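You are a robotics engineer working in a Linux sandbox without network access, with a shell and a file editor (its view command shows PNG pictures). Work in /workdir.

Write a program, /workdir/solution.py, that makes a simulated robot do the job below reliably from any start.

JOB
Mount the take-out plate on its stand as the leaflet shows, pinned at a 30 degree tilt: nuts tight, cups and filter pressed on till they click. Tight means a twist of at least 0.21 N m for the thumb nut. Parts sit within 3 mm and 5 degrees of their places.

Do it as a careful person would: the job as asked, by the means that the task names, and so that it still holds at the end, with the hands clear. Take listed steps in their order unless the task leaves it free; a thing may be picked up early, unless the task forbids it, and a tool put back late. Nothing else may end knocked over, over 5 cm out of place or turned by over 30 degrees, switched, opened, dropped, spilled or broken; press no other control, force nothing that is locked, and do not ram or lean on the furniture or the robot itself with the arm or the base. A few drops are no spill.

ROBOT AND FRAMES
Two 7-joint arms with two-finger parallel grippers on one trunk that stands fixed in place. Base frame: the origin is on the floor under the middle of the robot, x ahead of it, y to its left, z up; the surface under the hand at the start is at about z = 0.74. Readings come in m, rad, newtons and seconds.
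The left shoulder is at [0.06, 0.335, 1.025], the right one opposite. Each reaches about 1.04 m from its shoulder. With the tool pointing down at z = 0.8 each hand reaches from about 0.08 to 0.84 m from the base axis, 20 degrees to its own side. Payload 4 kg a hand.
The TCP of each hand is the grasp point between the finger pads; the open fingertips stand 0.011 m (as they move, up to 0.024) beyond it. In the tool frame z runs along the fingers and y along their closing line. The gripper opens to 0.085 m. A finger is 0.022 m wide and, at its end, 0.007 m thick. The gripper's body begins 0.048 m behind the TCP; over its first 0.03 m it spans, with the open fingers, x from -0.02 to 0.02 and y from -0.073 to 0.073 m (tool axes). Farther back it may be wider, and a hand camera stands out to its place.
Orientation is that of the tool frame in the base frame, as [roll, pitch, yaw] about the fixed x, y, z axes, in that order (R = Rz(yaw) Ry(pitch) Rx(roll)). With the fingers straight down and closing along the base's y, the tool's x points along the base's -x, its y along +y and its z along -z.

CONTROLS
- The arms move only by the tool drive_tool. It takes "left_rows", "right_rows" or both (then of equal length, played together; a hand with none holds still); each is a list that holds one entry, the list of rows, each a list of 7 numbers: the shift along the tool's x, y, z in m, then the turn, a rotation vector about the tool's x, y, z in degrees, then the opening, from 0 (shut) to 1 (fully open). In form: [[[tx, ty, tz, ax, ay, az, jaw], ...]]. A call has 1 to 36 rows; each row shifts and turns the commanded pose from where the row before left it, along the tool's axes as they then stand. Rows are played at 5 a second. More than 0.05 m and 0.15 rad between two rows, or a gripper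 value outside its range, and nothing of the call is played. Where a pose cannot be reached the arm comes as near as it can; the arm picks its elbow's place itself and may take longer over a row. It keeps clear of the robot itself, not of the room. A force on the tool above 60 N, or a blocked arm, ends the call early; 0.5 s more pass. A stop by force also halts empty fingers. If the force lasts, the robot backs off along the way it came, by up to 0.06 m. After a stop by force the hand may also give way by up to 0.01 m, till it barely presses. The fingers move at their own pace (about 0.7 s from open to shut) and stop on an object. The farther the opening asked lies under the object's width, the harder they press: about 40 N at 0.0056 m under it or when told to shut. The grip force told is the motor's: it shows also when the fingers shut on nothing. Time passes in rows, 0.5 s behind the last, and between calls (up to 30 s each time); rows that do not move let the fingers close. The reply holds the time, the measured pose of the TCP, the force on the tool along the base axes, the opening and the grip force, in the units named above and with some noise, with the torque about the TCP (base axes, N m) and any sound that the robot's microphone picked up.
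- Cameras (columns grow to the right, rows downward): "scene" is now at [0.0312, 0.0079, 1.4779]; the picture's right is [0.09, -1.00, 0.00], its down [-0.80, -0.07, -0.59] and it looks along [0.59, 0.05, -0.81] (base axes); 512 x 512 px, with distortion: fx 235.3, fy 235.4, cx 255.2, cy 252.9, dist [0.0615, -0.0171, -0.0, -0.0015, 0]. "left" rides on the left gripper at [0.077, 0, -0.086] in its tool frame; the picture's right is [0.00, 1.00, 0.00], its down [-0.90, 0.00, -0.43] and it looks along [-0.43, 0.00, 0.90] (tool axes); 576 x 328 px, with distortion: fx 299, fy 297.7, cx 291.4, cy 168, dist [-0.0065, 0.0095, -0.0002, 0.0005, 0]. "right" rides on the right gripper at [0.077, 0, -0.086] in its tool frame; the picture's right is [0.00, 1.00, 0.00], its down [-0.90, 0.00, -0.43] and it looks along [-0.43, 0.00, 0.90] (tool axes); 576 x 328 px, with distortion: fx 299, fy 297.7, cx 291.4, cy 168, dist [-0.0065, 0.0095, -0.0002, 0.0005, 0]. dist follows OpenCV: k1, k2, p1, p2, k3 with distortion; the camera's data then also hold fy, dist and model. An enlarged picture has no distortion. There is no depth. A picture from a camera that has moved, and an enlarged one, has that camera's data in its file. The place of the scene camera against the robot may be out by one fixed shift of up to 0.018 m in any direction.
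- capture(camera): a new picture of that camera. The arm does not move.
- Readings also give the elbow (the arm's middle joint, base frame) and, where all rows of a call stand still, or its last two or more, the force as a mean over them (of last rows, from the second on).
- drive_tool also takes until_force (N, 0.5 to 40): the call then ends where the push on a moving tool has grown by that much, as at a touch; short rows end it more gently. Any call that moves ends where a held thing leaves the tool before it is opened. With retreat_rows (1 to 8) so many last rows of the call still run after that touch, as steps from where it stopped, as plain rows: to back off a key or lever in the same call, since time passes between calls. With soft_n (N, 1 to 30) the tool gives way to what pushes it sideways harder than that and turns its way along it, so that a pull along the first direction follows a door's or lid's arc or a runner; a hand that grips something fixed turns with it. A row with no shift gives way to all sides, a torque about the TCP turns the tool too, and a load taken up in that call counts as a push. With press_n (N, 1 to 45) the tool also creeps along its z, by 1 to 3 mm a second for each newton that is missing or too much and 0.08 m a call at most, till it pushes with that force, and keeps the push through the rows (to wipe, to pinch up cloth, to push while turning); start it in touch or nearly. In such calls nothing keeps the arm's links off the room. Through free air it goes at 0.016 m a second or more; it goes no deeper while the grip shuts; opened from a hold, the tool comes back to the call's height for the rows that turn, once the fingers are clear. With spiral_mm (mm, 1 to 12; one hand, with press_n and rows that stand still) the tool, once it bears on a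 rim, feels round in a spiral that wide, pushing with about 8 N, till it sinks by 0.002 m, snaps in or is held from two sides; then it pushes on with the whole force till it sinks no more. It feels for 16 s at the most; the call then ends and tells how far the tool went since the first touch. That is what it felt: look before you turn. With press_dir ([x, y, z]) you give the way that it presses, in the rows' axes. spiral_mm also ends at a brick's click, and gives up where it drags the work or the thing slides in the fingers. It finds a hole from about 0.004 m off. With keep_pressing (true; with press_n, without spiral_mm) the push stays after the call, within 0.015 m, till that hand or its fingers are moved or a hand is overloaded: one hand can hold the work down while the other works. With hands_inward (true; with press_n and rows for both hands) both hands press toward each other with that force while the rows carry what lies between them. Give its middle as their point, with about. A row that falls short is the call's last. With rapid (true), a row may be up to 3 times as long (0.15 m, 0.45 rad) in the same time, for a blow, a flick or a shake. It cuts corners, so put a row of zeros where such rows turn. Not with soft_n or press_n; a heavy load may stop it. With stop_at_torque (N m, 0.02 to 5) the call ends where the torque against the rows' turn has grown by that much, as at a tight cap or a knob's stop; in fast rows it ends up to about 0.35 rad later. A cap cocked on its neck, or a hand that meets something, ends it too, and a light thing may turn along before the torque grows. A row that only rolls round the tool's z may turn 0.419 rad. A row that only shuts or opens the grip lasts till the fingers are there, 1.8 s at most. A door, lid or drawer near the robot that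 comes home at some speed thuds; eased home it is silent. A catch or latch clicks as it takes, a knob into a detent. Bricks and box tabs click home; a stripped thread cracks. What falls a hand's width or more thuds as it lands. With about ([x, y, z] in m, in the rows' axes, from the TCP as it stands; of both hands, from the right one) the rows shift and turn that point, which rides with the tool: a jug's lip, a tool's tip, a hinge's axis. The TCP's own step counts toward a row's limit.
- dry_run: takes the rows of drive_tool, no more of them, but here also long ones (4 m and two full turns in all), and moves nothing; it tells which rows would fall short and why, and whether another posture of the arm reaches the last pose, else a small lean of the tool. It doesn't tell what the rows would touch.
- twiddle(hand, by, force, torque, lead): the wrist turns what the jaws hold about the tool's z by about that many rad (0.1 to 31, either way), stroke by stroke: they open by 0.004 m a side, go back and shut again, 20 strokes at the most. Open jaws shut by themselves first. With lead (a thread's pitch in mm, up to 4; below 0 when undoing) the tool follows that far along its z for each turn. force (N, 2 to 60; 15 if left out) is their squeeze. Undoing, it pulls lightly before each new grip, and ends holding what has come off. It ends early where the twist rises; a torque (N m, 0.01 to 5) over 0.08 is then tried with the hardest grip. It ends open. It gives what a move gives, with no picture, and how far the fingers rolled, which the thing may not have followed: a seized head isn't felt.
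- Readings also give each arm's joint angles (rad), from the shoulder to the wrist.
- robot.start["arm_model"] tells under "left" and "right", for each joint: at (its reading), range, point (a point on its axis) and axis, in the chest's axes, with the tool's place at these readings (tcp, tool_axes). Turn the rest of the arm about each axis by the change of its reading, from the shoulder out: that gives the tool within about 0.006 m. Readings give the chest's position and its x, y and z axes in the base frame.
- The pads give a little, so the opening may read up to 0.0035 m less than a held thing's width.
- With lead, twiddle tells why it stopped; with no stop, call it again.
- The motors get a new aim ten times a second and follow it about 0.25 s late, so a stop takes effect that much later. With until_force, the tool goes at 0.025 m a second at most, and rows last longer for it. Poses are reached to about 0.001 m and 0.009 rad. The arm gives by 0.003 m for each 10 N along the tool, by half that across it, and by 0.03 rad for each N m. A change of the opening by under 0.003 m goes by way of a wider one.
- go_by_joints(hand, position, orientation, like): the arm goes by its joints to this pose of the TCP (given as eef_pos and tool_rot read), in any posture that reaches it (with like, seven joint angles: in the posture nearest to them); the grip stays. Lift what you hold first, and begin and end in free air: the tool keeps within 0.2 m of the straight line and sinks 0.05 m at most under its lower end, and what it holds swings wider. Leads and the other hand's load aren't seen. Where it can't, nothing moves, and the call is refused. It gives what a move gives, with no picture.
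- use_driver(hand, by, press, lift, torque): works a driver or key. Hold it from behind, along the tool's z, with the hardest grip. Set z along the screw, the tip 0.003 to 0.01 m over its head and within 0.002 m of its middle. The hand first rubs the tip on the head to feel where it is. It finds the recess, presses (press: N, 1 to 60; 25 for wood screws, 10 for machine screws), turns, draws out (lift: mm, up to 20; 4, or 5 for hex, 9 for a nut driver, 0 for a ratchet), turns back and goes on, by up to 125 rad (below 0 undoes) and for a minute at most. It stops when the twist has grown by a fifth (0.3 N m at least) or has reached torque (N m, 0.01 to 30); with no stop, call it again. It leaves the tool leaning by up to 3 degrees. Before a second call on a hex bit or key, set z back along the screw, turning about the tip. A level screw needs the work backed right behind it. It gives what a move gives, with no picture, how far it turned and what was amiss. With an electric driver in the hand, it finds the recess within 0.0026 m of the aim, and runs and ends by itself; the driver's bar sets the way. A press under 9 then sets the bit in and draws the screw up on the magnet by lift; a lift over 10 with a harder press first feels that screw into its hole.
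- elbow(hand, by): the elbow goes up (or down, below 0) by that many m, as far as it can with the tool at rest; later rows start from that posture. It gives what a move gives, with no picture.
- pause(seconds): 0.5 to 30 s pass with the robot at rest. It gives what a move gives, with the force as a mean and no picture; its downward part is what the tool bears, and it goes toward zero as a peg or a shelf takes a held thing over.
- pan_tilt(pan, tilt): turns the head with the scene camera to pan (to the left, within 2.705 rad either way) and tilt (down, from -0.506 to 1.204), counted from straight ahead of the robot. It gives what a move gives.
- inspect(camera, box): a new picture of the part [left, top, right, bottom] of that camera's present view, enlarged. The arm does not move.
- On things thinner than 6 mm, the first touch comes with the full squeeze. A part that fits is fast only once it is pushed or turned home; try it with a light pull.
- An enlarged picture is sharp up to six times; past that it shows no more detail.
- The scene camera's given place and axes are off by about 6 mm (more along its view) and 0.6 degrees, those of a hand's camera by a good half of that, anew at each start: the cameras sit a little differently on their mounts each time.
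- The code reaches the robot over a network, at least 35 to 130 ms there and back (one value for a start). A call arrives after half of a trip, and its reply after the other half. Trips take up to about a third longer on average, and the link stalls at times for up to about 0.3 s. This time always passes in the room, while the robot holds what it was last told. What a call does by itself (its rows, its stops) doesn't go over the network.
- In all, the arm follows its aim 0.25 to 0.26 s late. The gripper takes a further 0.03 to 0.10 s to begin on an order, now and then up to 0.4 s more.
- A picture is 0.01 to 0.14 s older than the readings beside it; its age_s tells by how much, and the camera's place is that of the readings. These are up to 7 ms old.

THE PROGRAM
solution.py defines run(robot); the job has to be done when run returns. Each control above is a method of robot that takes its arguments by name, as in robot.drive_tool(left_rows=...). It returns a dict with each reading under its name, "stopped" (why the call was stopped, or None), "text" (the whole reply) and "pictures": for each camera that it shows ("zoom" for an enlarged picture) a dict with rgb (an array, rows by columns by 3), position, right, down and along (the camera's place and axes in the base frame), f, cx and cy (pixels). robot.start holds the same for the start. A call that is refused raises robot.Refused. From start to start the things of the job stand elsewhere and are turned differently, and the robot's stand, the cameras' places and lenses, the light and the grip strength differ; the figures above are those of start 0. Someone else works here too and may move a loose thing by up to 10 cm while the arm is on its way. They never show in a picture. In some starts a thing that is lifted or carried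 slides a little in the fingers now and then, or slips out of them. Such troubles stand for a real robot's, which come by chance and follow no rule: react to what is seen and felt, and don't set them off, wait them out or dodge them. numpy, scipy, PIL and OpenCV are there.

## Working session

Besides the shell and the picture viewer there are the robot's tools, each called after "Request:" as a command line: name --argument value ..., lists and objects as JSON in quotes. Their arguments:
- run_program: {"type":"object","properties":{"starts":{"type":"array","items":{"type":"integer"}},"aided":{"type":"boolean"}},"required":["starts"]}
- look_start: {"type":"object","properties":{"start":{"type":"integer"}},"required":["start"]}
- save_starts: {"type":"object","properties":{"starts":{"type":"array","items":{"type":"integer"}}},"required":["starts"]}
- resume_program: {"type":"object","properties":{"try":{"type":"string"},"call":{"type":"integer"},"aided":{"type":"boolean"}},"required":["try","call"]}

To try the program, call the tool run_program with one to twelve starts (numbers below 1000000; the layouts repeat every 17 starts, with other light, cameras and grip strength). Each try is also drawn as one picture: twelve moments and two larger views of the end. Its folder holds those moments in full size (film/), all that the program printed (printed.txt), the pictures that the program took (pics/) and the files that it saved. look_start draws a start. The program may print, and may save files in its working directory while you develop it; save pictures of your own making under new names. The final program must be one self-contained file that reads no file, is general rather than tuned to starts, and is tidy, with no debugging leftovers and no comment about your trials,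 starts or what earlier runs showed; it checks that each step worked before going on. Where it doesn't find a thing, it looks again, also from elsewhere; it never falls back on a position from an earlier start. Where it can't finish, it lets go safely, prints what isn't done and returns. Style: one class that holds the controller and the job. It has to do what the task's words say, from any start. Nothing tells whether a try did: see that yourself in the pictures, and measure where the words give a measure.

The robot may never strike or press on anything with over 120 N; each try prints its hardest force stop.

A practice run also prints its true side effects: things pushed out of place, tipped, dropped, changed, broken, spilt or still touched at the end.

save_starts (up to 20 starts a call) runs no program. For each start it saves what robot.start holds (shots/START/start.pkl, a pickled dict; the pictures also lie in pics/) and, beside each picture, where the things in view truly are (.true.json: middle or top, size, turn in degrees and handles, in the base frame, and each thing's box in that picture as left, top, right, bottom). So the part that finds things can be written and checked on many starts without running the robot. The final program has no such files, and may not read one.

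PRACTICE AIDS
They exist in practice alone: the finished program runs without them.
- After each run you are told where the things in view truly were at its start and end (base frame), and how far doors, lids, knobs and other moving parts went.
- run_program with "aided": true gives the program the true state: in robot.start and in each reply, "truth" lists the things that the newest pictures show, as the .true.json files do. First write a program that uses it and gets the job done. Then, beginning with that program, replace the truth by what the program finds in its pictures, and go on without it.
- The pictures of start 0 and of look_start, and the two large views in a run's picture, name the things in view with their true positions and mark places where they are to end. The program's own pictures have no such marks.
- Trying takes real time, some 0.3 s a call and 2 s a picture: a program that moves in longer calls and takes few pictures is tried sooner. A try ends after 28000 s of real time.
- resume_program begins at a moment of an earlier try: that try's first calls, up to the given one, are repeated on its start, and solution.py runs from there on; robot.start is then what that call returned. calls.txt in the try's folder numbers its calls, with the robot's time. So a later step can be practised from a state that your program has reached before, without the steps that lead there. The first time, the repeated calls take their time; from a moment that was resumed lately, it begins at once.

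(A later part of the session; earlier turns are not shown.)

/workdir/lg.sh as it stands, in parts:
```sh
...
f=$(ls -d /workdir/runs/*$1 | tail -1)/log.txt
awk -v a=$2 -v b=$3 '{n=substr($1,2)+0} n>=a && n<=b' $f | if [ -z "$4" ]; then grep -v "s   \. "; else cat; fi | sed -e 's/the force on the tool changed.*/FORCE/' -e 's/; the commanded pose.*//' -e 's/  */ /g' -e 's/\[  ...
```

View /workdir/runs/013_start2/film.png

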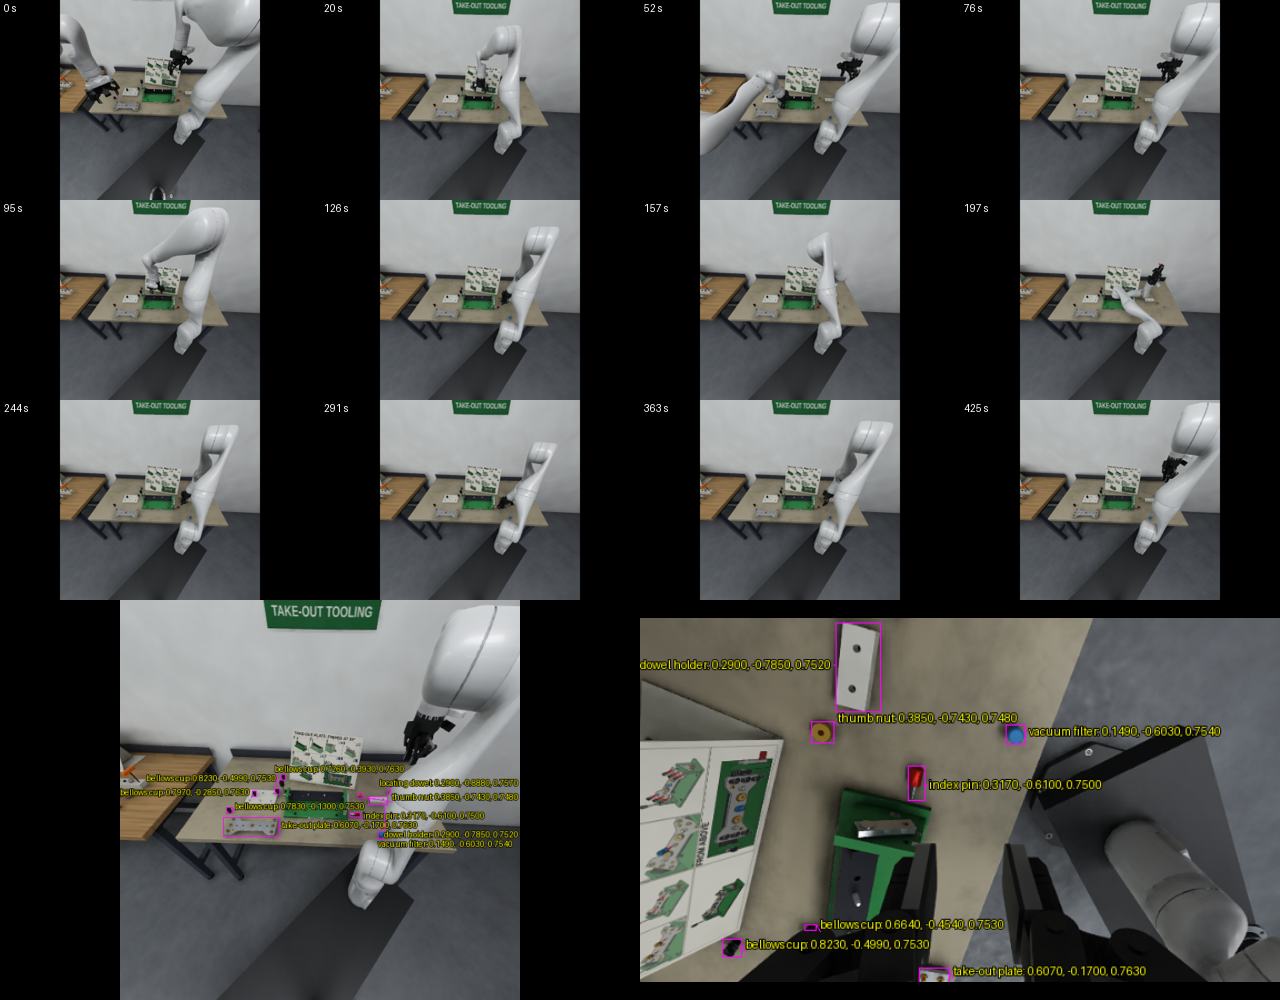

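```bash
cd /workdir && for r in 012_start0 012_start1 013_start0 013_start11; do echo == $r; awk '/STEP .*dowel/{p=1} /STEP .*filter/{p=0} p' runs/$r/log.txt | awk '/ hold /{q=1} /seated|SETBACK/{if(q)print; q=0} q' | sed -e 's/the force on the tool changed.*/FORCE/' -e 's/; the commanded pose.*//' -e 's/  */ /g' -e 's/\[ /[/g' -e 's/ \]/]/g' -e 's/ (\(left\|right\) hand)//' -e "s/'stops so far: [0-9]*'//" | cut -c1-170; done
```

```text
== 012_start0
#185 699s hold dowel S [-33. 73.4 152.2] tilt 30.2 score 0.69 moved [-0.4 -0.2 -0.5 0.2 -0.3 0.] err [-0.5 0.3 0.8] truetilt 30 priorerr [0.1 0.3 0.4] 
#186 701s . drive r [572.6 71.8 883.3] F [0.4 -0.1 -0.3] gap 13.9 ["right joints allow a turn about the tool's z of: [1.92, -5.76]"]
#187 704s . drive r [584.1 72.5 862.4] F [-3.2 -0.3 -0.1] gap 13.9 {'until_force': 5} ["right joints allow a turn about the tool's z of: [1.92, -5.76]"]
#187 704s in [-0.5 0.3 0.9 -0. -0.2 -0.1] 
#188 705s . drive r [585.2 72.7 862.7] F [0.1 -0.8 -0.4] gap 19.5 ["right joints allow a turn about the tool's z of: [1.92, -5.76]"]
#189 706s . go_by r [553.6 72.8 917.1] F [-0.2 -0.2 0.3] gap 19.5 
#190 706s seated dowel S [-1.9 74.1 97.2] tilt 29.6 score 0.76 moved [-0.7 1.3 -0.2 0.8 0.4 0.] err [0.1 1. 0.] truetilt 30 priorerr [0.5 -0.1 0.5] 
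#209 737s hold dowel S [-162.1 -392.5 86.7] tilt 1.1 score 0.67 moved [0.1 -0.2 -0.3 -0.8 -0.2 -0.] err [-0.1 -0.5 0.4] truetilt 0 priorerr [-0.1 -0.5 0.1] 
#210 740s . drive r [438.5 -392.7 791.8] F [-0.2 0.4 0.4] gap 14.0 {'until_force': 4} ["right joints allow a turn about the tool's z of: [2.967, -5.411]"]
#211 743s . drive r [438.4 -392.7 786.2] F [-0.8 -0.2 0.2] gap 14.0 {'until_force': 4} ["right joints allow a turn about the tool's z of: [2.967, -5.411]", 'stopped in ro
#212 744s . drive r [438.9 -392.8 786.2] F [-0.4 0.2 -0.1] gap 19.5 ["right joints allow a turn about the tool's z of: [2.967, -5.411]"]
#213 745s . go_by r [438.9 -392.6 856.5] F [-0.3 0.5 1.] gap 19.5 
#214 747s . go_by r [445.6 -404.8 878.7] F [-0.4 0. -0.3] gap 19.5 
#215 748s . drive r [445.6 -404.7 878.6] F [-0.4 -0.3 0.3] gap 84.9 ["right joints allow a turn about the tool's z of: [3.316, -5.061]"]
#218 755s . go_by r [445.9 -382.3 881.8] F [-0.3 0.4 0.3] gap 84.9 
#220 755s examine dowel S [-162. -392.5 17.1] tilt 0.2 score 1.01 err [-0.4 0.2 0.] truetilt 0 
#220 755s plan right final [3.4 6.8] lean 0 part in tool [-0. -0. 46.5]
#221 759s . drive r [446. -382.2 881.8] F [-0.1 0.7 -0.3] gap 23.4 ["right joints allow a turn about the tool's z of: [5.411, -2.967]"]
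#222 760s . go_by r [438.5 -393.4 856.1] F [0. 0.2 0.] gap 23.4 
#223 760s again dowel S [-162.3 -392.9 17.1] tilt 0.2 score 1.02 moved [-0.3 -0.4 -0. 0. 0. 0.] err [-0.7 -0.1 -0.] truetilt 0 priorerr [-0.4 0.2 0.] 
#224 762s . drive r [438.7 -393.1 820.6] F [-0.1 0.3 -0.6] gap 23.4 ["right joints allow a turn about the tool's z of: [5.061, -3.316]"]
#225 764s . drive r [438.4 -393.1 786.2] F [-0.3 0.1 -0.9] gap 23.4 {'until_force': 6} ["right joints allow a turn about the tool's z of: [5.236, -3.142]"]
#226 765s . drive r [438.4 -393.1 786.3] F [0. 0.5 1.] gap 13.9 ["right joints allow a turn about the tool's z of: [5.236, -3.142]"]
#227 767s . drive r [438.7 -394. 857.] F [0.6 0.6 -0.1] gap 13.9 ["right joints allow a turn about the tool's z of: [5.236, -3.316]"]
#228 771s . go_by r [646.9 -140.8 946.4] F [0.7 0.8 -0.3] gap 13.9 
#229 771s . go_by_joints REFUSED the robot refused a move (it found no way there; nothing moved)
#229 771s SETBACK the robot refused a move (it found no way there; nothing moved)
#231 775s hold dowel S [-162.3 -392.7 87.] tilt 0.6 score 0.68 moved [0.2 0. -0.3 0.4 -0.4 0.] err [-0.5 -0.6 0.1] truetilt 0 priorerr [-0.4 -0.7 -0.2] 
#232 778s . drive r [438.3 -393. 791.9] F [0. 0. -0.9] gap 13.9 {'until_force': 4} ["right joints allow a turn about the tool's z of: [5.236, -3.142]"]
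#233 781s . drive r [438.9 -393.1 786.1] F [0.3 -0.3 -0.2] gap 13.9 {'until_force': 4} ["right joints allow a turn about the tool's z of: [5.236, -3.142]", 'stopped in ro
#234 782s . drive r [438.9 -393. 786.1] F [0.1 0.7 0.6] gap 19.9 ["right joints allow a turn about the tool's z of: [5.236, -3.142]"]
#235 783s . go_by r [439.1 -393.5 856.6] F [-0.4 -0.7 0.5] gap 19.9 
#236 786s . go_by r [445.4 -416.6 876.3] F [-0.3 -0.7 0.2] gap 19.9 
#237 787s . drive r [445.2 -416.5 876.2] F [0.4 -0.1 0.3] gap 85.1 ["right joints allow a turn about the tool's z of: [4.538, -4.014]"]
#240 791s . go_by r [439.2 -379.5 881.7] F [-0.4 -0.7 -1.2] gap 85.1 
#242 791s examine dowel S [-161.7 -392.4 17.1] tilt 0.1 score 0.92 err [-0.1 0.4 0.] truetilt 0 
#242 791s plan right final [3.5 7.] lean 0 part in tool [-0. 0. 46.5]
#243 794s . drive r [439.3 -379.5 881.7] F [0.4 1. -0.5] gap 23.7 ["right joints allow a turn about the tool's z of: [5.934, -2.618]"]
#244 798s . go_by r [438.7 -392.8 856.1] F [-0.9 0. -0.6] gap 23.7 
#245 798s again dowel S [-161.8 -392.3 17.1] tilt 0.1 score 0.91 moved [-0.1 0. -0. 0. 0. -0.] err [-0.2 0.4 0.] truetilt 0 priorerr [-0.1 0.4 0.] 
#246 799s . drive r [438.8 -393.1 820.8] F [-0.5 0.7 -0.4] gap 23.7 ["right joints allow a turn about the tool's z of: [6.283, -1.745]"]
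#247 801s . drive r [438.3 -392.9 786.5] F [0. -0.3 0.1] gap 23.7 {'until_force': 6} ["right joints allow a turn about the tool's z of: [6.283, -1.571]"]
#248 802s . drive r [438.3 -392.9 786.7] F [0.6 1. -0.1] gap 14.2 ["right joints allow a turn about the tool's z of: [6.283, -1.571]"]
#249 804s . drive r [438.6 -392.4 857.6] F [-0.5 -0.4 0.6] gap 14.2 ["right joints allow a turn about the tool's z of: [6.283, -1.745]"]
#250 809s . go_by r [506.7 -266.1 945.3] F [0.4 0. -0.3] gap 14.2 
#251 814s . go_by r [552.2 -73.2 917.8] F [0.1 0.7 0.1] gap 14.2 
#252 814s hold dowel S [-33.5 -73.9 151.7] tilt 30.5 score 0.62 moved [0.5 -0.3 -0.2 0.5 0.4 0.] err [-0.3 -0.3 0.2] truetilt 31 priorerr [0.4 -0.4 -0.] 
#253 816s . drive r [572.2 -73.1 882.4] F [-0.7 0.8 0.] gap 14.2 ["right joints allow a turn about the tool's z of: [4.189, -3.84]"]
#254 818s . drive r [577.7 -72.5 873.] F [0.1 -0.3 -0.9] gap 14.2 {'until_force': 5} ["right joints allow a turn about the tool's z of: [4.189, -3.84]", 'stopped in row 9
#254 818s in [-0.1 -0.7 -11.6 -0.1 -0.1 0.] 
#255 831s . drive r [537.9 -72.8 942.7] F [0.3 0.2 -0.1] gap 14.2 {'press_n': 12, 'spiral_mm': 4} ["right joints allow a turn about the tool's z of: [4.189, -3.84]"]
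#255 831s in [-0. -0.3 -91.8 -0.1 -0.1 0.] 
#255 831s SETBACK the right dowel did not go home
#258 840s hold dowel S [-161.3 -392.4 87.3] tilt 0.5 score 0.40 moved [0.5 -0.4 -0.2 0.3 0.3 0.] err [-0.7 -0.2 0.7] truetilt 0 priorerr [0.1 -0.3 0.5] 
#259 843s . drive r [439.3 -392.4 790.8] F [0.5 0.2 0.1] gap 14.2 {'until_force': 4} ["right joints allow a turn about the tool's z of: [6.283, -1.571]"]
#260 845s . drive r [439.2 -391.7 786.9] F [0.1 0.2 -0.1] gap 14.2 {'until_force': 4} ["right joints allow a turn about the tool's z of: [6.283, -1.571]", 'stopped in row
#261 846s . drive r [439.1 -391.7 786.9] F [-1. 0.1 0.2] gap 20.5 ["right joints allow a turn about the tool's z of: [6.283, -1.571]"]
#262 848s . go_by r [438.9 -391.5 857.5] F [0.9 0.2 0.1] gap 20.5 
#263 851s . go_by r [462.1 -397.7 876.1] F [0.5 0.1 0.3] gap 20.5 
#264 852s . drive r [462. -397.8 876.2] F [0.1 0.5 -1.] gap 85.1 ["right joints allow a turn about the tool's z of: [5.411, -2.967]"]
#267 856s . go_by r [434.9 -347.7 873.3] F [0.6 0.1 0.1] gap 85.1 
#269 856s examine dowel S [-161. -391.6 17.1] tilt 0.2 score 0.87 err [-0.4 0.1 0.] truetilt 0 
#269 856s plan right final [3.9 7.] lean 0 part in tool [0. 0. 46.5]
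#270 859s . drive r [434.9 -347.8 874.] F [-0.8 0.4 1.1] gap 23.7 ["right joints allow a turn about the tool's z of: [6.283, -1.745]"]
#271 861s . go_by r [440.3 -392.2 856.3] F [0.1 0.1 0.4] gap 23.7 
#272 861s again dowel S [-160.9 -391.7 17.1] tilt 0.3 score 0.90 moved [0.1 -0. -0. -0. 0. -0.] err [-0.3 0.1 0.] truetilt 0 priorerr [-0.4 0.1 0.] 
#273 862s . drive r [439.6 -392.9 821.1] F [-0.8 -0.3 0.5] gap 23.7 ["right joints allow a turn about the tool's z of: [6.283, -1.745]"]
#274 865s . drive r [439.8 -391.3 785.5] F [0.1 -0.3 -0.8] gap 23.7 {'until_force': 6} ["right joints allow a turn about the tool's z of: [6.283, -1.571]"]
#275 866s . drive r [439.8 -391.4 785.6] F [0.2 0.5 0.6] gap 14.0 ["right joints allow a turn about the tool's z of: [6.283, -1.571]"]
#276 868s . drive r [440.7 -391.2 857.1] F [0.8 -0.6 0.1] gap 14.0 ["right joints allow a turn about the tool's z of: [6.283, -1.745]"]
#277 872s . go_by r [647.1 -135.1 947.4] F [-0.5 -1. -0.8] gap 14.0 
#278 872s . go_by_joints REFUSED the robot refused a move (it found no way there; nothing moved)
#278 872s SETBACK the robot refused a move (it found no way there; nothing moved)
#280 876s hold dowel S [-160.2 -392.4 87.2] tilt 0.2 score 0.52 moved [0.3 -0.3 -0.2 0.1 0.1 -0.] err [-0.7 -0.2 0.9] truetilt 0 priorerr [-0.2 -0.2 0.7] 
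#281 880s . drive r [438.4 -390.7 791.5] F [-0.3 -0.1 -0.7] gap 14.0 {'until_force': 4} ["right joints allow a turn about the tool's z of: [6.283, -1.571]"]
#282 882s . drive r [438.5 -390.8 785.8] F [0. -0.1 0.1] gap 14.0 {'until_force': 4} ["right joints allow a turn about the tool's z of: [6.283, -1.571]", 'stopped in row 
#283 883s . drive r [438.5 -390.7 785.7] F [0.3 0.2 0.] gap 20.6 ["right joints allow a turn about the tool's z of: [6.283, -1.571]"]
#284 884s . go_by r [438.6 -390.9 856.1] F [0.2 -0.2 -1.2] gap 20.6 
#285 887s . go_by r [467.6 -363.7 870.8] F [0.2 0.8 -0.6] gap 20.6 
#286 889s . drive r [467.9 -363.7 871.3] F [0. 0.3 -0.1] gap 85.3 ["right joints allow a turn about the tool's z of: [6.283, -1.396]"]
#289 892s . go_by r [443.9 -454.4 861.2] F [0.3 0. -0.6] gap 85.3 
#291 892s examine dowel S [-161.8 -391.1 17.1] tilt 0.2 score 0.94 err [-0.2 -0.4 0.] truetilt 0 
#291 892s plan right final [4. 7.2] lean 0 part in tool [-0. 0. 46.5]
#292 896s . drive r [444. -454.2 861.3] F [-0.3 0. 0.7] gap 23.5 ["right joints allow a turn about the tool's z of: [5.585, -2.618]"]
#293 899s . go_by r [438.3 -392. 856.7] F [0.2 -0.1 0.4] gap 23.5 
#294 899s again dowel S [-162.1 -391. 17.1] tilt 0.2 score 1.02 moved [-0.3 0.1 -0. 0. -0. 0.] err [-0.5 -0.3 0.] truetilt 0 priorerr [-0.2 -0.4 0.] 
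#295 901s . drive r [438.1 -391.6 821.3] F [0.3 0.7 -1.3] gap 23.5 ["right joints allow a turn about the tool's z of: [5.061, -3.316]"]
#296 903s . drive r [438.3 -391.9 786.3] F [0.2 0.2 -0.9] gap 23.5 {'until_force': 6} ["right joints allow a turn about the tool's z of: [5.236, -3.142]"]
#297 904s . drive r [438.2 -391.9 786.2] F [0.3 0.4 -0.6] gap 13.8 ["right joints allow a turn about the tool's z of: [5.236, -3.142]"]
#298 906s . drive r [438.8 -391.4 857.6] F [-0.6 -0.3 -0.5] gap 13.8 ["right joints allow a turn about the tool's z of: [5.236, -3.316]"]
#299 911s . go_by r [505.9 -266.1 944.2] F [0.4 -0.4 -0.1] gap 13.8 
#300 915s . go_by r [551.9 -73.1 916.9] F [0.1 0.1 0.4] gap 13.8 
#301 915s hold dowel S [-33.8 -73.2 152.2] tilt 32.5 score 0.62 moved [0.5 0.3 0.5 2. -2.1 -0.] err [-0.7 -0.4 -0.4] truetilt 30 priorerr [-0.4 -0.5 0.1] 
#302 917s . drive r [572.3 -72.6 881.7] F [0.1 -0.4 0.6] gap 13.8 ["right joints allow a turn about the tool's z of: [2.967, -5.236]"]
#303 920s . drive r [579.8 -72.6 868.7] F [-0.8 -0.6 -0.5] gap 13.8 {'until_force': 5} ["right joints allow a turn about the tool's z of: [2.967, -5.236]", 'stopped in ro
#303 920s in [-0.3 -0. -7.3 -0.1 0.1 0.] 
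#304 932s . drive r [540.1 -73. 937.7] F [-0.2 0.1 -0.1] gap 13.8 {'press_n': 12, 'spiral_mm': 4} ["right joints allow a turn about the tool's z of: [2.967, -5.236]"]
#304 932s in [-0. 0.2 -86.9 -0.1 0.1 0.] 
#304 932s SETBACK the right dowel did not go home
#307 941s hold dowel S [-161.8 -391.6 87.] tilt 0.8 score 0.70 moved [0. -0.1 -0.3 0.3 -0.4 -0.] err [-0. -0.2 1.1] truetilt 0 priorerr [0.2 -0.3 0.8] 
#308 944s . drive r [437.9 -391.9 791.9] F [-0.4 0.2 -0.5] gap 13.8 {'until_force': 4} ["right joints allow a turn about the tool's z of: [5.061, -3.316]"]
#309 946s . drive r [438.1 -391.1 786.3] F [0.1 0.5 0.2] gap 13.8 {'until_force': 4} ["right joints allow a turn about the tool's z of: [5.061, -3.316]", 'stopped in row 
#310 948s . drive r [438.1 -391.2 786.2] F [0.3 0.5 0.7] gap 19.8 ["right joints allow a turn about the tool's z of: [5.061, -3.316]"]
#311 949s . go_by r [438.3 -391. 856.6] F [0. 0.5 -0.5] gap 19.8 
#312 953s . go_by r [450. -397.6 878.3] F [-0.6 -0.1 0.1] gap 19.8 
#313 954s . drive r [449.9 -397.6 878.3] F [0.2 0.3 -0.7] gap 85.2 ["right joints allow a turn about the tool's z of: [3.84, -4.538]"]
#316 963s . go_by r [432.4 -379. 882.3] F [-0.1 -0.1 -0.5] gap 85.2 
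#318 963s examine dowel S [-161.8 -390.3 17.1] tilt 0.2 score 0.88 err [-0.2 0.4 0.] truetilt 0 
#318 963s plan right final [4.2 7.6] lean 0 part in tool [-0. 0. 46.5]
#319 966s . drive r [432.4 -379.1 882.3] F [0.8 -1. -0.6] gap 24.2 ["right joints allow a turn about the tool's z of: [6.283, -2.094]"]
#320 968s . go_by r [438.3 -391.2 856.1] F [0.1 0.1 0.4] gap 24.2 
#321 968s again dowel S [-161.8 -390.6 17.1] tilt 0.2 score 0.88 moved [0. -0.3 -0. 0. 0. 0.] err [-0.2 0.1 0.] truetilt 0 priorerr [-0.2 0.4 0.] 
#322 969s . drive r [439.1 -391.5 821.] F [0.6 0. 0.5] gap 24.2 ["right joints allow a turn about the tool's z of: [6.283, -2.269]"]
#323 971s . drive r [438.6 -391.9 786.2] F [-0.7 -0.1 -0.1] gap 24.2 {'until_force': 6} ["right joints allow a turn about the tool's z of: [6.283, -2.094]"]
#324 972s . drive r [439.5 -391.9 787.] F [-0.7 -0.3 2.] gap 14.4 ["right joints allow a turn about the tool's z of: [6.283, -2.094]"]
#325 974s . drive r [438.9 -390.3 855.7] F [0.6 -1.2 0.2] gap 14.4 ["right joints allow a turn about the tool's z of: [6.283, -2.269]"]
#326 979s . go_by r [505.3 -266. 943.7] F [-0.8 -0.5 0.4] gap 14.4 
#327 984s . go_by r [551.1 -74. 917.6] F [-0.1 0.8 -0.6] gap 14.4 
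#328 984s hold dowel S [-33.7 -73.8 151.7] tilt 30.3 score 0.72 moved [0.3 -0.6 -0.3 0.3 0. -0.] err [-0.5 -0.5 0.1] truetilt 30 priorerr [0.2 -0.5 -0.1] 
#329 985s . drive r [571.2 -73.5 882.7] F [-0.2 0.1 -0.9] gap 14.4 ["right joints allow a turn about the tool's z of: [4.014, -4.189]"]
#330 988s . drive r [579.6 -73. 868.3] F [-0.5 -0.4 1.2] gap 14.4 {'until_force': 5} ["right joints allow a turn about the tool's z of: [4.014, -4.189]", 'stopped in row 
#330 988s in [0.1 -0.6 -6.2 -0.2 -0.1 0.1] 
#331 1001s . drive r [539.6 -73.5 937.6] F [-0.7 -0.4 -0.6] gap 14.4 {'press_n': 12, 'spiral_mm': 4} ["right joints allow a turn about the tool's z of: [4.014, -4.189]"]
#331 1001s in [-0.1 -0.2 -86.3 -0.2 -0.1 0.1] 
#331 1001s SETBACK the right dowel did not go home
#334 1009s hold dowel S [-161.5 -391.8 87.1] tilt 0.4 score 0.68 moved [0.2 -0.7 -0.4 0.1 0. -0.] err [-0.1 0.1 1.] truetilt 1 priorerr [0.7 0.1 0.6] 
#335 1013s . drive r [439. -392.2 792.8] F [0.5 -0.1 0.3] gap 14.4 {'until_force': 4} ["right joints allow a turn about the tool's z of: [6.109, -2.094]"]
#336 1015s . drive r [438.3 -391.8 787.1] F [-0.3 0. 0.2] gap 14.4 {'until_force': 4} ["right joints allow a turn about the tool's z of: [6.109, -2.094]", 'stopped in row
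#337 1016s . drive r [438.4 -391.8 787.] F [-0.4 -0.3 -0.7] gap 20.4 ["right joints allow a turn about the tool's z of: [6.109, -2.094]"]
#338 1018s . go_by r [438.7 -391.8 857.5] F [0.4 -0.7 -0.3] gap 20.4 
#339 1021s . go_by r [189.8 -669.5 1139.9] F [-0.8 -0.3 -0.4] gap 20.4 
#339 1021s END real 968 cpu 31
< truncated lines 134-137 >
...109]"]
#233 776s in [0.5 0. 1. -0.1 -0.3 -0.2] 
#234 777s . drive r [535.3 72.6 862.6] F [-0.2 0. 0.2] gap 19.7 ["right joints allow a turn about the tool's z of: [1.745, -6.109]"]
#235 778s . go_by r [504.1 72.5 917.5] F [0.6 0.6 0.2] gap 19.7 
#236 778s seated dowel S [0.1 72.7 95.2] tilt 30.5 score 0.69 moved [0.3 -0.7 -2.9 -1.1 -0.5 -0.] err [1.8 -1. -1.6] truetilt 30 priorerr [0.2 -0.7 0.8] 
#255 812s hold dowel S [127.8 -211.2 86.5] tilt 0.2 score 0.68 moved [-0.5 -0.3 -0.5 0. -0.1 -0.] err [0.4 -0.3 1.3] truetilt 1 priorerr [1.1 -0.4 0.8] 
#256 816s . drive r [678.8 -210. 792.1] F [-0.2 -0.3 0.3] gap 13.6 {'until_force': 4} ["right joints allow a turn about the tool's z of: [3.84, -3.142]"]
#257 819s . drive r [678.4 -209.9 786.3] F [0. -0.7 -0.1] gap 13.6 {'until_force': 4} ["right joints allow a turn about the tool's z of: [3.84, -3.142]", 'stopped in row 
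#258 820s . drive r [678.5 -211. 786.3] F [0.2 0.5 -0.3] gap 19.7 ["right joints allow a turn about the tool's z of: [3.84, -3.142]"]
#259 821s . go_by r [678.4 -211. 856.6] F [-0.3 -1.9 0.1] gap 19.7 
#260 822s . go_by r [696.6 -227.2 876.3] F [1. 0.7 -0.8] gap 19.7 
#261 824s . drive r [696.6 -225.9 876.3] F [-0.9 0.1 -0.5] gap 85.0 ["right joints allow a turn about the tool's z of: [3.84, -2.967]"]
#264 830s . go_by r [667.7 -202.9 881.9] F [-0.3 0.1 0.3] gap 85.0 
#266 830s examine dowel S [127.6 -210.8 16.8] tilt 0.1 score 0.94 err [-0. -0.2 0.] truetilt 0 
#266 830s plan right final [3.7 6.7] lean 0 part in tool [0. 0. 46.5]
#267 834s . drive r [667.8 -203.4 882.4] F [-0.2 0.3 -0.1] gap 23.4 ["right joints allow a turn about the tool's z of: [5.934, -0.873]"]
#268 835s . go_by r [677.9 -210. 856.8] F [0.2 0. -0.4] gap 23.4 
#269 835s again dowel S [127.1 -211. 16.8] tilt 0.1 score 0.87 moved [-0.5 -0.2 -0. -0. 0. -0.] err [-0.5 -0.4 0.] truetilt 0 priorerr [-0. -0.2 0.] 
#270 836s . drive r [677.1 -211.3 821.4] F [0.1 -0.3 0.1] gap 23.4 ["right joints allow a turn about the tool's z of: [6.283, -0.698]"]
#271 839s . drive r [678.2 -210.6 785.9] F [-0.2 -0.1 -0.1] gap 23.4 {'until_force': 6} ["right joints allow a turn about the tool's z of: [6.283, -0.698]"]
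#272 840s . drive r [678.2 -210.6 786.] F [0.6 0.5 0.3] gap 13.5 ["right joints allow a turn about the tool's z of: [6.283, -0.698]"]
#273 842s . drive r [677.7 -209.8 857.3] F [0.7 0.7 -0.8] gap 13.5 ["right joints allow a turn about the tool's z of: [6.283, -0.698]"]
#274 846s . go_by r [594.8 -125.8 958.] F [-0.6 -0.3 -1.] gap 13.5 
#275 851s . go_by r [502.9 -73.7 917.3] F [0.9 0.1 -1.5] gap 13.5 
#276 851s hold dowel S [-32.4 -73.6 151.4] tilt 29.9 score 0.56 moved [0.3 -0.1 -0.6 0.1 0.4 -0.] err [0.6 -0.2 1.5] truetilt 30 priorerr [1.1 -0.2 0.9] 
#277 852s . drive r [521.6 -72.9 882.] F [0.3 1.1 -0.1] gap 13.5 ["right joints allow a turn about the tool's z of: [4.887, -3.491]"]
#278 854s . drive r [525.8 -74.2 878.7] F [0.1 0.8 0.] gap 13.5 {'until_force': 5} ["right joints allow a turn about the tool's z of: [4.887, -3.491]", 'stopped in row 6:
#278 854s in [-0.5 1.1 -17.8 0.2 0.1 -0.2] 
#279 867s . drive r [485.5 -73.4 947.8] F [0.4 -0.1 -0.2] gap 13.5 {'press_n': 12, 'spiral_mm': 4} ["right joints allow a turn about the tool's z of: [4.712, -3.491]"]
#279 867s in [0.2 0.5 -97.8 0.1 -0.1 0.1] 
#279 867s SETBACK the right dowel did not go home
#282 876s hold dowel S [127.7 -211.6 86.1] tilt 0.1 score 0.66 moved [0.5 -0.2 -0.6 0. 0.1 0.] err [0.9 -0.2 1.7] truetilt 0 priorerr [1.4 -0.1 1.1] 
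#283 879s . drive r [677.7 -210.2 791.] F [0.9 0.1 -0.6] gap 13.5 {'until_force': 4} ["right joints allow a turn about the tool's z of: [6.283, -0.698]"]
#284 882s . drive r [678.2 -210.7 786.1] F [-0.2 0.1 -0.1] gap 13.5 {'until_force': 4} ["right joints allow a turn about the tool's z of: [6.283, -0.698]", 'stopped in ro
#285 882s . drive r [678.2 -210.7 786.] F [0.4 -0.8 -0.5] gap 19.6 ["right joints allow a turn about the tool's z of: [6.283, -0.698]"]
#286 884s . go_by r [678.2 -210.3 856.2] F [0. 0.2 -0.5] gap 19.6 
#287 886s . go_by r [665.8 -203.6 878.5] F [0.4 -0.1 0.9] gap 19.6 
#288 887s . drive r [665.8 -203.6 878.3] F [-1.5 -0.2 -0.2] gap 85.1 ["right joints allow a turn about the tool's z of: [5.934, -0.873]"]
#291 899s . go_by r [683.6 -221.4 882.2] F [0.5 -0.1 0.1] gap 85.1 
#293 899s examine dowel S [128.2 -211.4 16.8] tilt 0.1 score 0.97 err [-0.4 0.2 0.] truetilt 0 
#293 899s plan right final [3.8 7.1] lean 0 part in tool [0. -0. 46.5]
#294 902s . drive r [683.6 -221.4 882.1] F [-0.3 0.1 0.3] gap 23.7 ["right joints allow a turn about the tool's z of: [2.094, -4.712]"]
#295 906s . go_by r [679. -210.5 856.6] F [-0.4 0.7 -0.8] gap 23.7 
#296 906s again dowel S [129.2 -211.5 16.8] tilt 0.1 score 0.96 moved [1. -0.1 -0. 0. -0. -0.] err [0.6 0.2 0.] truetilt 0 priorerr [-0.4 0.2 0.] 
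#297 907s . drive r [680.6 -210.1 821.5] F [0.2 -0.7 1.2] gap 23.7 ["right joints allow a turn about the tool's z of: [3.316, -3.665]"]
#298 909s . drive r [679.1 -211.3 786.4] F [-0.1 1.1 0.2] gap 23.7 {'until_force': 6} ["right joints allow a turn about the tool's z of: [3.316, -3.665]"]
#299 910s . drive r [679.1 -211.2 786.4] F [-0.8 -0.2 0.9] gap 13.9 ["right joints allow a turn about the tool's z of: [3.316, -3.665]"]
#300 912s . drive r [679.1 -211.3 856.8] F [0. 0.1 0.2] gap 13.9 ["right joints allow a turn about the tool's z of: [3.316, -3.665]"]
#301 916s . go_by r [693.5 77.4 991.3] F [-0.1 -0.7 0.] gap 13.9 
#302 916s . go_by_joints REFUSED the robot refused a move (it found no way there; nothing moved)
#302 916s SETBACK the robot refused a move (it found no way there; nothing moved)
#304 921s hold dowel S [128.2 -211.3 86.9] tilt 0.2 score 0.61 moved [-0.8 0.2 -0.5 0.1 -0.2 0.] err [0.6 -0.4 0.9] truetilt 0 priorerr [1.5 -0.2 0.4] 
#305 924s . drive r [678.9 -210.1 791.5] F [0.8 0.5 -0.4] gap 13.9 {'until_force': 4} ["right joints allow a turn about the tool's z of: [3.316, -3.665]"]
#306 926s . drive r [679. -211.2 786.3] F [-0.6 -1.4 0.8] gap 13.9 {'until_force': 4} ["right joints allow a turn about the tool's z of: [3.316, -3.665]", 'stopped in row
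#307 928s . drive r [679. -211.2 786.2] F [-0.2 0.4 0.3] gap 19.7 ["right joints allow a turn about the tool's z of: [3.316, -3.665]"]
#308 929s . go_by r [679. -211.1 856.6] F [-0.5 0.4 -0.3] gap 19.7 
#309 932s . go_by r [697. -227. 876.7] F [-0.5 -0.7 -0.7] gap 19.7 
#310 933s . drive r [697.2 -227.2 876.6] F [0.1 0.5 0.9] gap 85.1 ["right joints allow a turn about the tool's z of: [3.84, -2.967]"]
#313 939s . go_by r [647.4 -192.1 876.3] F [-0.1 0.5 0.7] gap 85.1 
#315 939s examine dowel S [127.8 -211.2 16.8] tilt 0.2 score 0.82 err [0.2 0.4 0.] truetilt 0 
#315 939s plan right final [3.9 7.3] lean 0 part in tool [-0. 0. 46.5]
#316 942s . drive r [647.4 -192.1 876.3] F [0.4 0.2 0.] gap 23.7 ["right joints allow a turn about the tool's z of: [6.109, -1.222]"]
#317 944s . go_by r [677.8 -210.7 856.1] F [-0.2 0.1 -0.6] gap 23.7 
#318 944s again dowel S [127.1 -211.3 16.8] tilt 0.2 score 0.87 moved [-0.7 -0.1 -0. -0. 0. -0.] err [-0.5 0.4 0.] truetilt 0 priorerr [0.2 0.4 0.] 
#319 945s . drive r [677.4 -211.1 820.5] F [-0.2 0. -0.5] gap 23.7 ["right joints allow a turn about the tool's z of: [6.283, -0.698]"]
#320 948s . drive r [677.9 -210.8 786.2] F [0.4 0.5 1.] gap 23.7 {'until_force': 6} ["right joints allow a turn about the tool's z of: [6.283, -0.698]"]
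#321 949s . drive r [678. -210.8 786.1] F [-0.1 0.4 0.8] gap 13.6 ["right joints allow a turn about the tool's z of: [6.283, -0.698]"]
#322 950s . drive r [677.3 -210.9 855.9] F [0.6 0.6 -0.4] gap 13.6 ["right joints allow a turn about the tool's z of: [6.283, -0.698]"]
#323 955s . go_by r [594.7 -125.9 956.8] F [-0.1 0.6 0.1] gap 13.6 
#324 960s . go_by r [502.3 -72.9 917.7] F [-0.1 -0.5 -0.4] gap 13.6 
#325 960s hold dowel S [-33. -73.2 151.9] tilt 30.1 score 0.44 moved [0.5 -0.1 -0.4 0.1 0.2 -0.] err [1.1 -0.1 1.2] truetilt 30 priorerr [1.7 -0.1 0.8] 
#326 962s . drive r [523. -72.9 882.8] F [-0.5 0.2 -0.1] gap 13.6 ["right joints allow a turn about the tool's z of: [4.538, -3.84]"]
#327 965s . drive r [534.6 -72.4 861.5] F [0. 0.6 1.3] gap 13.6 {'until_force': 5} ["right joints allow a turn about the tool's z of: [4.538, -3.84]"]
#327 965s in [0.6 -0.4 1.6 0.2 0.2 -0.1] 
#328 966s . drive r [534.6 -72.5 861.4] F [-0.1 -0.1 -0.9] gap 19.6 ["right joints allow a turn about the tool's z of: [4.538, -3.84]"]
#329 967s . go_by r [503.1 -73.1 916.1] F [0.5 0.5 -0.2] gap 19.6 
#330 967s seated dowel S [-1.2 -72.1 95.2] tilt 29.4 score 0.57 moved [-1.2 1.3 -2.2 1.4 0.6 0.] err [0.8 0.2 -1.6] truetilt 30 priorerr [0.6 -0.7 0.8] 
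== 013_start0
#249 838s hold dowel S [-33.8 73.2 152.9] tilt 32.3 score 0.43 moved [-0.2 -0.7 0.9 -2.2 1.2 -0.] err [0.9 0.2 -0.7] truetilt 30 priorerr [0.9 0.4 0.2] 
#250 840s . drive r [573. 73. 882.1] F [-0.7 1.3 0.1] gap 13.8 
#251 843s . drive r [580.6 72.9 869.] F [0.5 1. -0.1] gap 13.8 {'until_force': 5} ['stopped in row 11: FORCE
#251 843s in [0.4 -0.1 -7.7 0.1 0. 0.3] 
#252 844s . drive r [580.6 73. 868.8] F [-0.4 -0.2 1.2] gap 13.8 {'until_force': 14} ['stopped in row 6: FORCE
#252 844s in [0.2 -0.1 -7.6 -0.3 0.4 0.] 
#253 858s . drive r [582.1 74.8 862.7] F [0. 0.2 0.4] gap 13.6 {'press_n': 12, 'spiral_mm': 4} ['the right tool went since the first touch: [0.0014, 0.002, -0.0062]', 'st
#253 858s in [-2.2 -0.8 -1.5 -1. -0.4 -1.] 
#254 859s . drive r [580.9 76.7 862.7] F [-0.4 3.9 0.4] gap 19.2 
#255 860s . go_by r [549.1 75.9 917.6] F [-0.1 -0.3 -0.2] gap 19.7 
#256 860s seated dowel S [-2. 74.1 97.4] tilt 30.1 score 0.70 moved [-0.6 1.2 0.1 0.6 -0.1 0.] err [0. 0.3 -0.6] truetilt 34 priorerr [0.6 -0.8 -0.4] 
#348 1043s hold dowel S [-33.4 -72.4 152.6] tilt 31.0 score 0.51 moved [0.3 0.3 0.3 0.8 -1.3 0.] err [0.7 -0.7 -0.2] truetilt 30 priorerr [0.7 -0.6 0.1] 
#349 1045s . drive r [571.5 -72.6 881.9] F [0. 0.3 -0.8] gap 13.9 
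#350 1048s . drive r [583.8 -72.2 862.1] F [-0.2 0.1 0.] gap 13.9 {'until_force': 5} ['stopped in row 13: FORCE
#350 1048s in [0.4 -0.2 0.1 0.1 -0.1 -0.] 
#351 1049s . drive r [583.8 -72.2 862.] F [-0.1 -0.2 -0.7] gap 19.7 
#352 1050s . go_by r [552. -72. 916.4] F [-0.4 -0.2 -0.1] gap 19.7 
#353 1050s seated dowel S [-0. -73. 96.3] tilt 31.0 score 0.70 moved [0.9 -0.3 -1.8 -1. -1. 0.] err [2.1 0.2 -1.6] truetilt 30 priorerr [0.7 0.2 -0.4] 
== 013_start11
#268 919s hold dowel S [-33.8 73.4 152.1] tilt 30.4 score 0.62 moved [-0.2 -0.2 0. 0.3 0.1 -0.] err [0. -0.5 0.6] truetilt 30 priorerr [0.3 -0.3 0.6] 
#269 920s . drive r [573.1 73.2 881.5] F [0.3 0.4 -0.7] gap 13.8 
#270 923s . drive r [580.5 73.4 868.9] F [-0.6 -0.5 -0.1] gap 13.8 {'until_force': 5} ['stopped in row 11: FORCE
#270 923s in [0.3 -0.2 -8.2 -0.1 0.1 -0.1] 
#271 925s . drive r [580.4 73.2 868.9] F [-1.8 -0.5 1.1] gap 13.8 {'until_force': 14} ['stopped in row 5: FORCE
#271 925s in [0.2 -0. -8.2 -0.2 0.1 -0.2] 
#272 942s . drive r [583.3 76.9 865.] F [0. 2.2 7.8] gap 13.6 {'press_n': 12, 'spiral_mm': 4} ['the right tool went since the first touch: [0.0027, 0.0036, -0.004]']
#272 942s in [1.7 -3.4 -3.4 -5. -0.9 -1.] 
#272 942s SETBACK the left dowel did not go home
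#276 948s hold dowel S [-144.2 -86.6 87.8] tilt 3.5 score 0.51 moved [-0.2 1.4 0.3 3.3 0.1 -0.] err [0.2 0.1 -0.1] truetilt 3 priorerr [-0.2 0.4 0.1] 
#277 951s . drive r [457. -86.6 790.] F [-0.3 0.7 0.9] gap 13.6 {'until_force': 4} 
#278 954s . drive r [456. -87.1 785.7] F [0.1 0.2 -0.1] gap 13.6 {'until_force': 4} ['stopped in row 8: FORCE
#279 954s . drive r [456. -87.1 785.7] F [-0.5 0.3 -0.4] gap 19.3 
#280 956s . go_by r [456.5 -87.2 856.1] F [-1. -0.3 0.7] gap 19.3 
#281 958s . go_by r [450.1 -75.1 878.7] F [-0.3 0.2 -0.5] gap 19.3 
#282 960s . drive r [449.9 -75.1 878.3] F [-0.6 0.5 0.2] gap 85.3 
#285 967s . go_by r [468.7 -84.6 882.] F [0.8 -0.6 -0.2] gap 85.3 
#287 967s examine dowel S [-144.9 -85.7 17.7] tilt 0.1 score 0.96 err [-0.6 0.1 0.] truetilt 0 
#287 967s plan right final [4.2 5.] lean 0 part in tool [0. -0. 46.5]
#288 972s . drive r [468.7 -84.7 882.] F [-0.4 0. 0.2] gap 23.7 
#289 975s . go_by r [455.8 -86.6 856.4] F [-0.6 -0.6 0.] gap 23.7 
#290 975s again dowel S [-144.6 -85.5 17.7] tilt 0.1 score 1.06 moved [0.2 0.2 -0. -0. -0. 0.] err [-0.3 0.3 0.] truetilt 0 priorerr [-0.6 0.1 0.] 
#291 977s . drive r [454.2 -85.8 821.2] F [0.1 0.9 -0.7] gap 23.7 
#292 979s . drive r [456.1 -84.8 786.4] F [-0.5 0.6 0.2] gap 23.7 {'until_force': 6} 
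#293 980s . drive r [456.1 -84.8 786.6] F [0.4 0.1 0.6] gap 13.9 
#294 982s . drive r [454.3 -86.5 857.1] F [0.4 -0.5 -0.2] gap 11.2 
#295 983s . drive r [456.2 -85.3 856.4] F [0.1 0.2 -0.4] gap 0.0 ['stopped in row 2: the held thing left the tool
#295 983s SETBACK the arm did not arrive (stopped in row 2: the held thing left the tool
#326 1048s hold dowel S [-33.4 73.4 152.4] tilt 32.4 score 0.65 moved [-0. -0.5 0.1 -2.3 -0. -0.] err [-0.5 -0.5 -0.] truetilt 30 priorerr [-0.3 -0.5 0.1] 
#327 1050s . drive r [571.3 73. 882.1] F [0.1 -0.2 -0.1] gap 14.1 
#328 1053s . drive r [580. 73.3 868.5] F [-0.1 0. 0.8] gap 14.1 {'until_force': 5} ['stopped in row 11: FORCE
#328 1053s in [-0.3 -0.2 -7.4 -0. 0.1 -0.] 
#329 1055s . drive r [580.1 73.4 868.4] F [-0.3 0.1 1.4] gap 14.1 {'until_force': 14} ['stopped in row 6: FORCE
#329 1055s in [-0.2 -0.3 -7.3 -0.2 0.1 0.] 
#330 1063s . drive r [583.9 76.6 863.4] F [0. 0.9 0.] gap 14.1 {'press_n': 12, 'spiral_mm': 4} ['the right tool went since the first touch: [0.0039, 0.0031, -0.0052]', 's
#330 1063s in [0.6 -3.5 -1. -5.2 -0.9 -0.3] 
#331 1064s . drive r [584.1 78.8 863.1] F [1. 2.5 -1.9] gap 17.8 
#332 1065s . go_by r [552.2 79.2 918.6] F [0.1 0.5 -0.2] gap 19.5 
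#333 1065s seated dowel S [-1.4 73.9 96.5] tilt 30.5 score 0.67 moved [-0.3 1. -1. 0.2 -0.5 -0.] err [0.6 1. -1.2] truetilt 31 priorerr [0.5 0.1 -0.1] 
#831 2178s hold dowel S [-160.7 -92. 76.8] tilt 89.2 score 0.68 moved [1. -0.1 -0.8 -0. -0.6 -0.] err [0.3 -0.1 -0.4] truetilt 89 priorerr [0.6 -0.2 -1.5] 
#832 2182s . drive l [427.6 -95.7 772.8] F [0.6 -0.3 -0.9] gap 13.6 {'until_force': 4} 
#833 2184s . drive l [427. -96.3 768.2] F [0.2 0.6 0.5] gap 13.6 {'until_force': 4} ['stopped in row 9: FORCE
#834 2185s . drive l [427.8 -95.2 768.5] F [-0.2 -0.3 0.4] gap 19.7 
#835 2187s . go_by l [427.8 -95. 838.8] F [0.1 1. -0.5] gap 19.7 
#836 2190s . go_by l [417.5 -109.4 853.6] F [-0.7 -0.2 0.] gap 19.7 
#837 2191s . drive l [417.3 -109.2 853.1] F [-1. 0.2 0.] gap 85.3 
#840 2203s . go_by l [425.6 -92.2 882.2] F [0.4 0.8 -0.2] gap 85.3 
#842 2203s examine dowel S [-160.8 -91.8 7.7] tilt 90.0 score 0.76 err [0.6 -0. 0.] truetilt 90 
#842 2203s plan left rest [-140. -230. 0.] up 1 [inf inf 20.7 12.4] lean 60 part in tool [-14.5 0. 33.5]
#843 2208s . drive l [425.3 -92.3 882.2] F [0. -0.1 -0.3] gap 23.9 
#844 2219s . go_by l [389.3 -109.1 839.] F [0.2 0. -0.3] gap 23.9 
#845 2219s again dowel S [-161.8 -92. 7.7] tilt 90.0 score 0.46 moved [0. -0.1 1. -0.1 -0. 0.] err [-0.5 -0.3 0.] truetilt 90 priorerr [0.6 -0. 0.] 
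#845 2219s SETBACK the dowel is no longer where it was
```

```bash
cd /workdir && cat > solution.py <<'E'
import numpy as np
def run(robot):
    p0=np.array(robot.start['right_eef_pos']); ax=np.array([0.5,0,-0.866])
    def show(tag,r): print(tag, round(float((np.array(r['right_eef_pos'])-p0)@ax*1e3),1), r['right_ft_force'], (r['stopped'] or '')[:30]); return (np.array(r['right_eef_pos'])-p0)@ax*1e3
    rows=[[0,0,0,0,0,a,0] for a in (0,0,5,5,-5,-5,-5,-5,5,5,5,5,-5,-5,0,0)]
    for f in (12,20,30,40):
        if show(f'twist {f}',robot.drive_tool(right_rows=[rows],press_n=f))>6: break
E
```

```text
(no output)
```

Request:
resume_program --try "013_start11" --call 270 --aided false

```text
start 11: the program ran to its end; ended at 966 s after 1 calls; force stops 0; side effects: tp dowel0 is still touched; picture: runs/014_start11/film.png
truly, at the start (base frame, m): take-out plate middle [0.495, 0.302, 0.763], turned -83.0 degrees; locating dowel middle [0.458, -0.087, 0.757], turned 164.0 degrees; locating dowel middle [0.583, -0.413, 0.757], turned 42.0 degrees; index pin middle [0.457, -0.185, 0.75], turned 148.0 degrees; bellows cup middle [0.577, 0.491, 0.753], turned -74.0 degrees; bellows cup middle [0.639, 0.466, 0.753], turned -41.0 degrees; bellows cup middle [0.555, 0.329, 0.753], turned 19.0 degrees; bellows cup middle [0.78, 0.326, 0.75], turned 59.0 degrees; bellows cup middle [0.633, 0.27, 0.763], turned -139.0 degrees; bellows cup middle [0.727, 0.159, 0.753], turned -4.0 degrees; thumb nut middle [0.535, -0.284, 0.748], turned -52.0 degrees; thumb nut middle [0.756, -0.41, 0.748], turned 40.0 degrees; vacuum filter middle [0.438, -0.313, 0.754], turned 79.0 degrees; tilt cradle middle [0.6, 0.002, 0.833], turned to -0.0 degrees (shut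 0.0, open 60.0); plate rest middle [0.484, 0.325, 0.746], turned -72.0 degrees; cup board middle [0.655, 0.32, 0.749], turned -90.0 degrees
truly, at the end (base frame, m): take-out plate middle [0.596, -0.001, 0.841], turned -90.0 degrees; locating dowel middle [0.457, -0.087, 0.757], turned 169.0 degrees; locating dowel middle [0.583, -0.413, 0.757], turned 42.0 degrees; index pin middle [0.552, -0.171, 0.807], turned 8.0 degrees; bellows cup middle [0.577, 0.491, 0.753], turned -74.0 degrees; bellows cup middle [0.639, 0.466, 0.753], turned -41.0 degrees; bellows cup middle [0.555, 0.329, 0.753], turned 19.0 degrees; bellows cup middle [0.78, 0.326, 0.75], turned 59.0 degrees; bellows cup middle [0.633, 0.27, 0.763], turned -139.0 degrees; bellows cup middle [0.727, 0.159, 0.753], turned -4.0 degrees; thumb nut middle [0.594, 0.042, 0.846], turned -156.0 degrees; thumb nut middle [0.594, -0.042, 0.846], turned -70.0 degrees; vacuum filter middle [0.438, -0.313, 0.754], turned 79.0 degrees; tilt cradle middle [0.601, 0.002, 0.833], turned to 30.0 degrees (shut 0.0, open 60.0); dowel holder middle [0.66, -0.35, 0.752], turned -90.0 degrees; plate rest middle [0.479, 0.324, 0.746], turned -71.0 degrees
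truly, parts that move: tilt cradle turns from 0 (shut) to 60 (open) degrees: -0 at the start, -0 to 30.3 on the way, 30 at the end
twist 12 61.9 [-1.9, -2.2, 11.4]
```

```bash
cd /workdir && grep -E " 92[0-9]\.. s" runs/013_start11/calls.txt; grep "plate S" runs/013_start{0,11}/log.txt runs/012_start{0,1}/log.txt | grep -E "hold|seated" | sed -e 's/  */ /g' | cut -c1-200
```

```text
265 920.4 s drive_tool
266 923.3 s drive_tool
267 925.0 s drive_tool
runs/013_start0/log.txt:#148 312s hold plate S [-36.6 0.1 157.4] tilt 29.9 score 0.51 moved [-0. 0.5 -0.1 0.4 -0. 0.1] err [-0.3 -0.2 0.8] truetilt 30 priorerr [ 0.1 -0.2 0.7] 
runs/013_start0/log.txt:#153 319s seated plate S [-3. 0.8 99.2] tilt 30.1 score 0.66 moved [-0.5 1. -1.9 1.1 -0.1 0.1] err [ 1.1 -0. -2.8] truetilt 30 priorerr [ 0.6 -0.8 -0.9] 
runs/013_start11/log.txt:#188 426s hold plate S [-35.9 -0.2 158.2] tilt 29.9 score 0.54 moved [-0.2 -0.1 0.2 -0.4 0. -0.1] err [-0.2 0.3 1.9] truetilt 30 priorerr [-0.2 0.1 2.1] 
runs/013_start11/log.txt:#193 433s seated plate S [-2.5 -0.2 98.2] tilt 30.1 score 0.58 moved [-0.5 -0.4 -3. -0.9 -0.1 -0.1] err [ 1.7 -0.1 -3.4] truetilt 30 priorerr [ 0.6 0.1 -0.6] 
runs/012_start0/log.txt:#104 208s hold plate S [-36.7 0.2 157.1] tilt 30.1 score 0.52 moved [-0. 0.4 -0.3 0.4 -0. 0.1] err [-0.1 0.2 1.1] truetilt 31 priorerr [0.2 0.2 0.8] 
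runs/012_start0/log.txt:#109 216s seated plate S [-3.4 0.6 99. ] tilt 30.2 score 0.69 moved [-0.9 0.8 -1.8 1.3 -0.2 0.3] err [ 0.7 0.5 -2.1] truetilt 30 priorerr [ 0.6 -0.1 -0.1] 
runs/012_start1/log.txt:#148 289s hold plate S [-36.2 1.3 157.8] tilt 30.1 score 0.47 moved [-0.1 0.8 -0. -0.1 -0. -0. ] err [ 0.4 -0.3 -1.1] truetilt 30 priorerr [ 1.2 -0.4 -1.1] 
runs/012_start1/log.txt:#153 296s seated plate S [-3.5 1.6 99. ] tilt 30.1 score 0.67 moved [-1.1 1.9 -1.8 1.4 -0. 0. ] err [ 0.3 0.9 -1.8] truetilt 30 priorerr [ 0.4 -0.7 0.3] 
```

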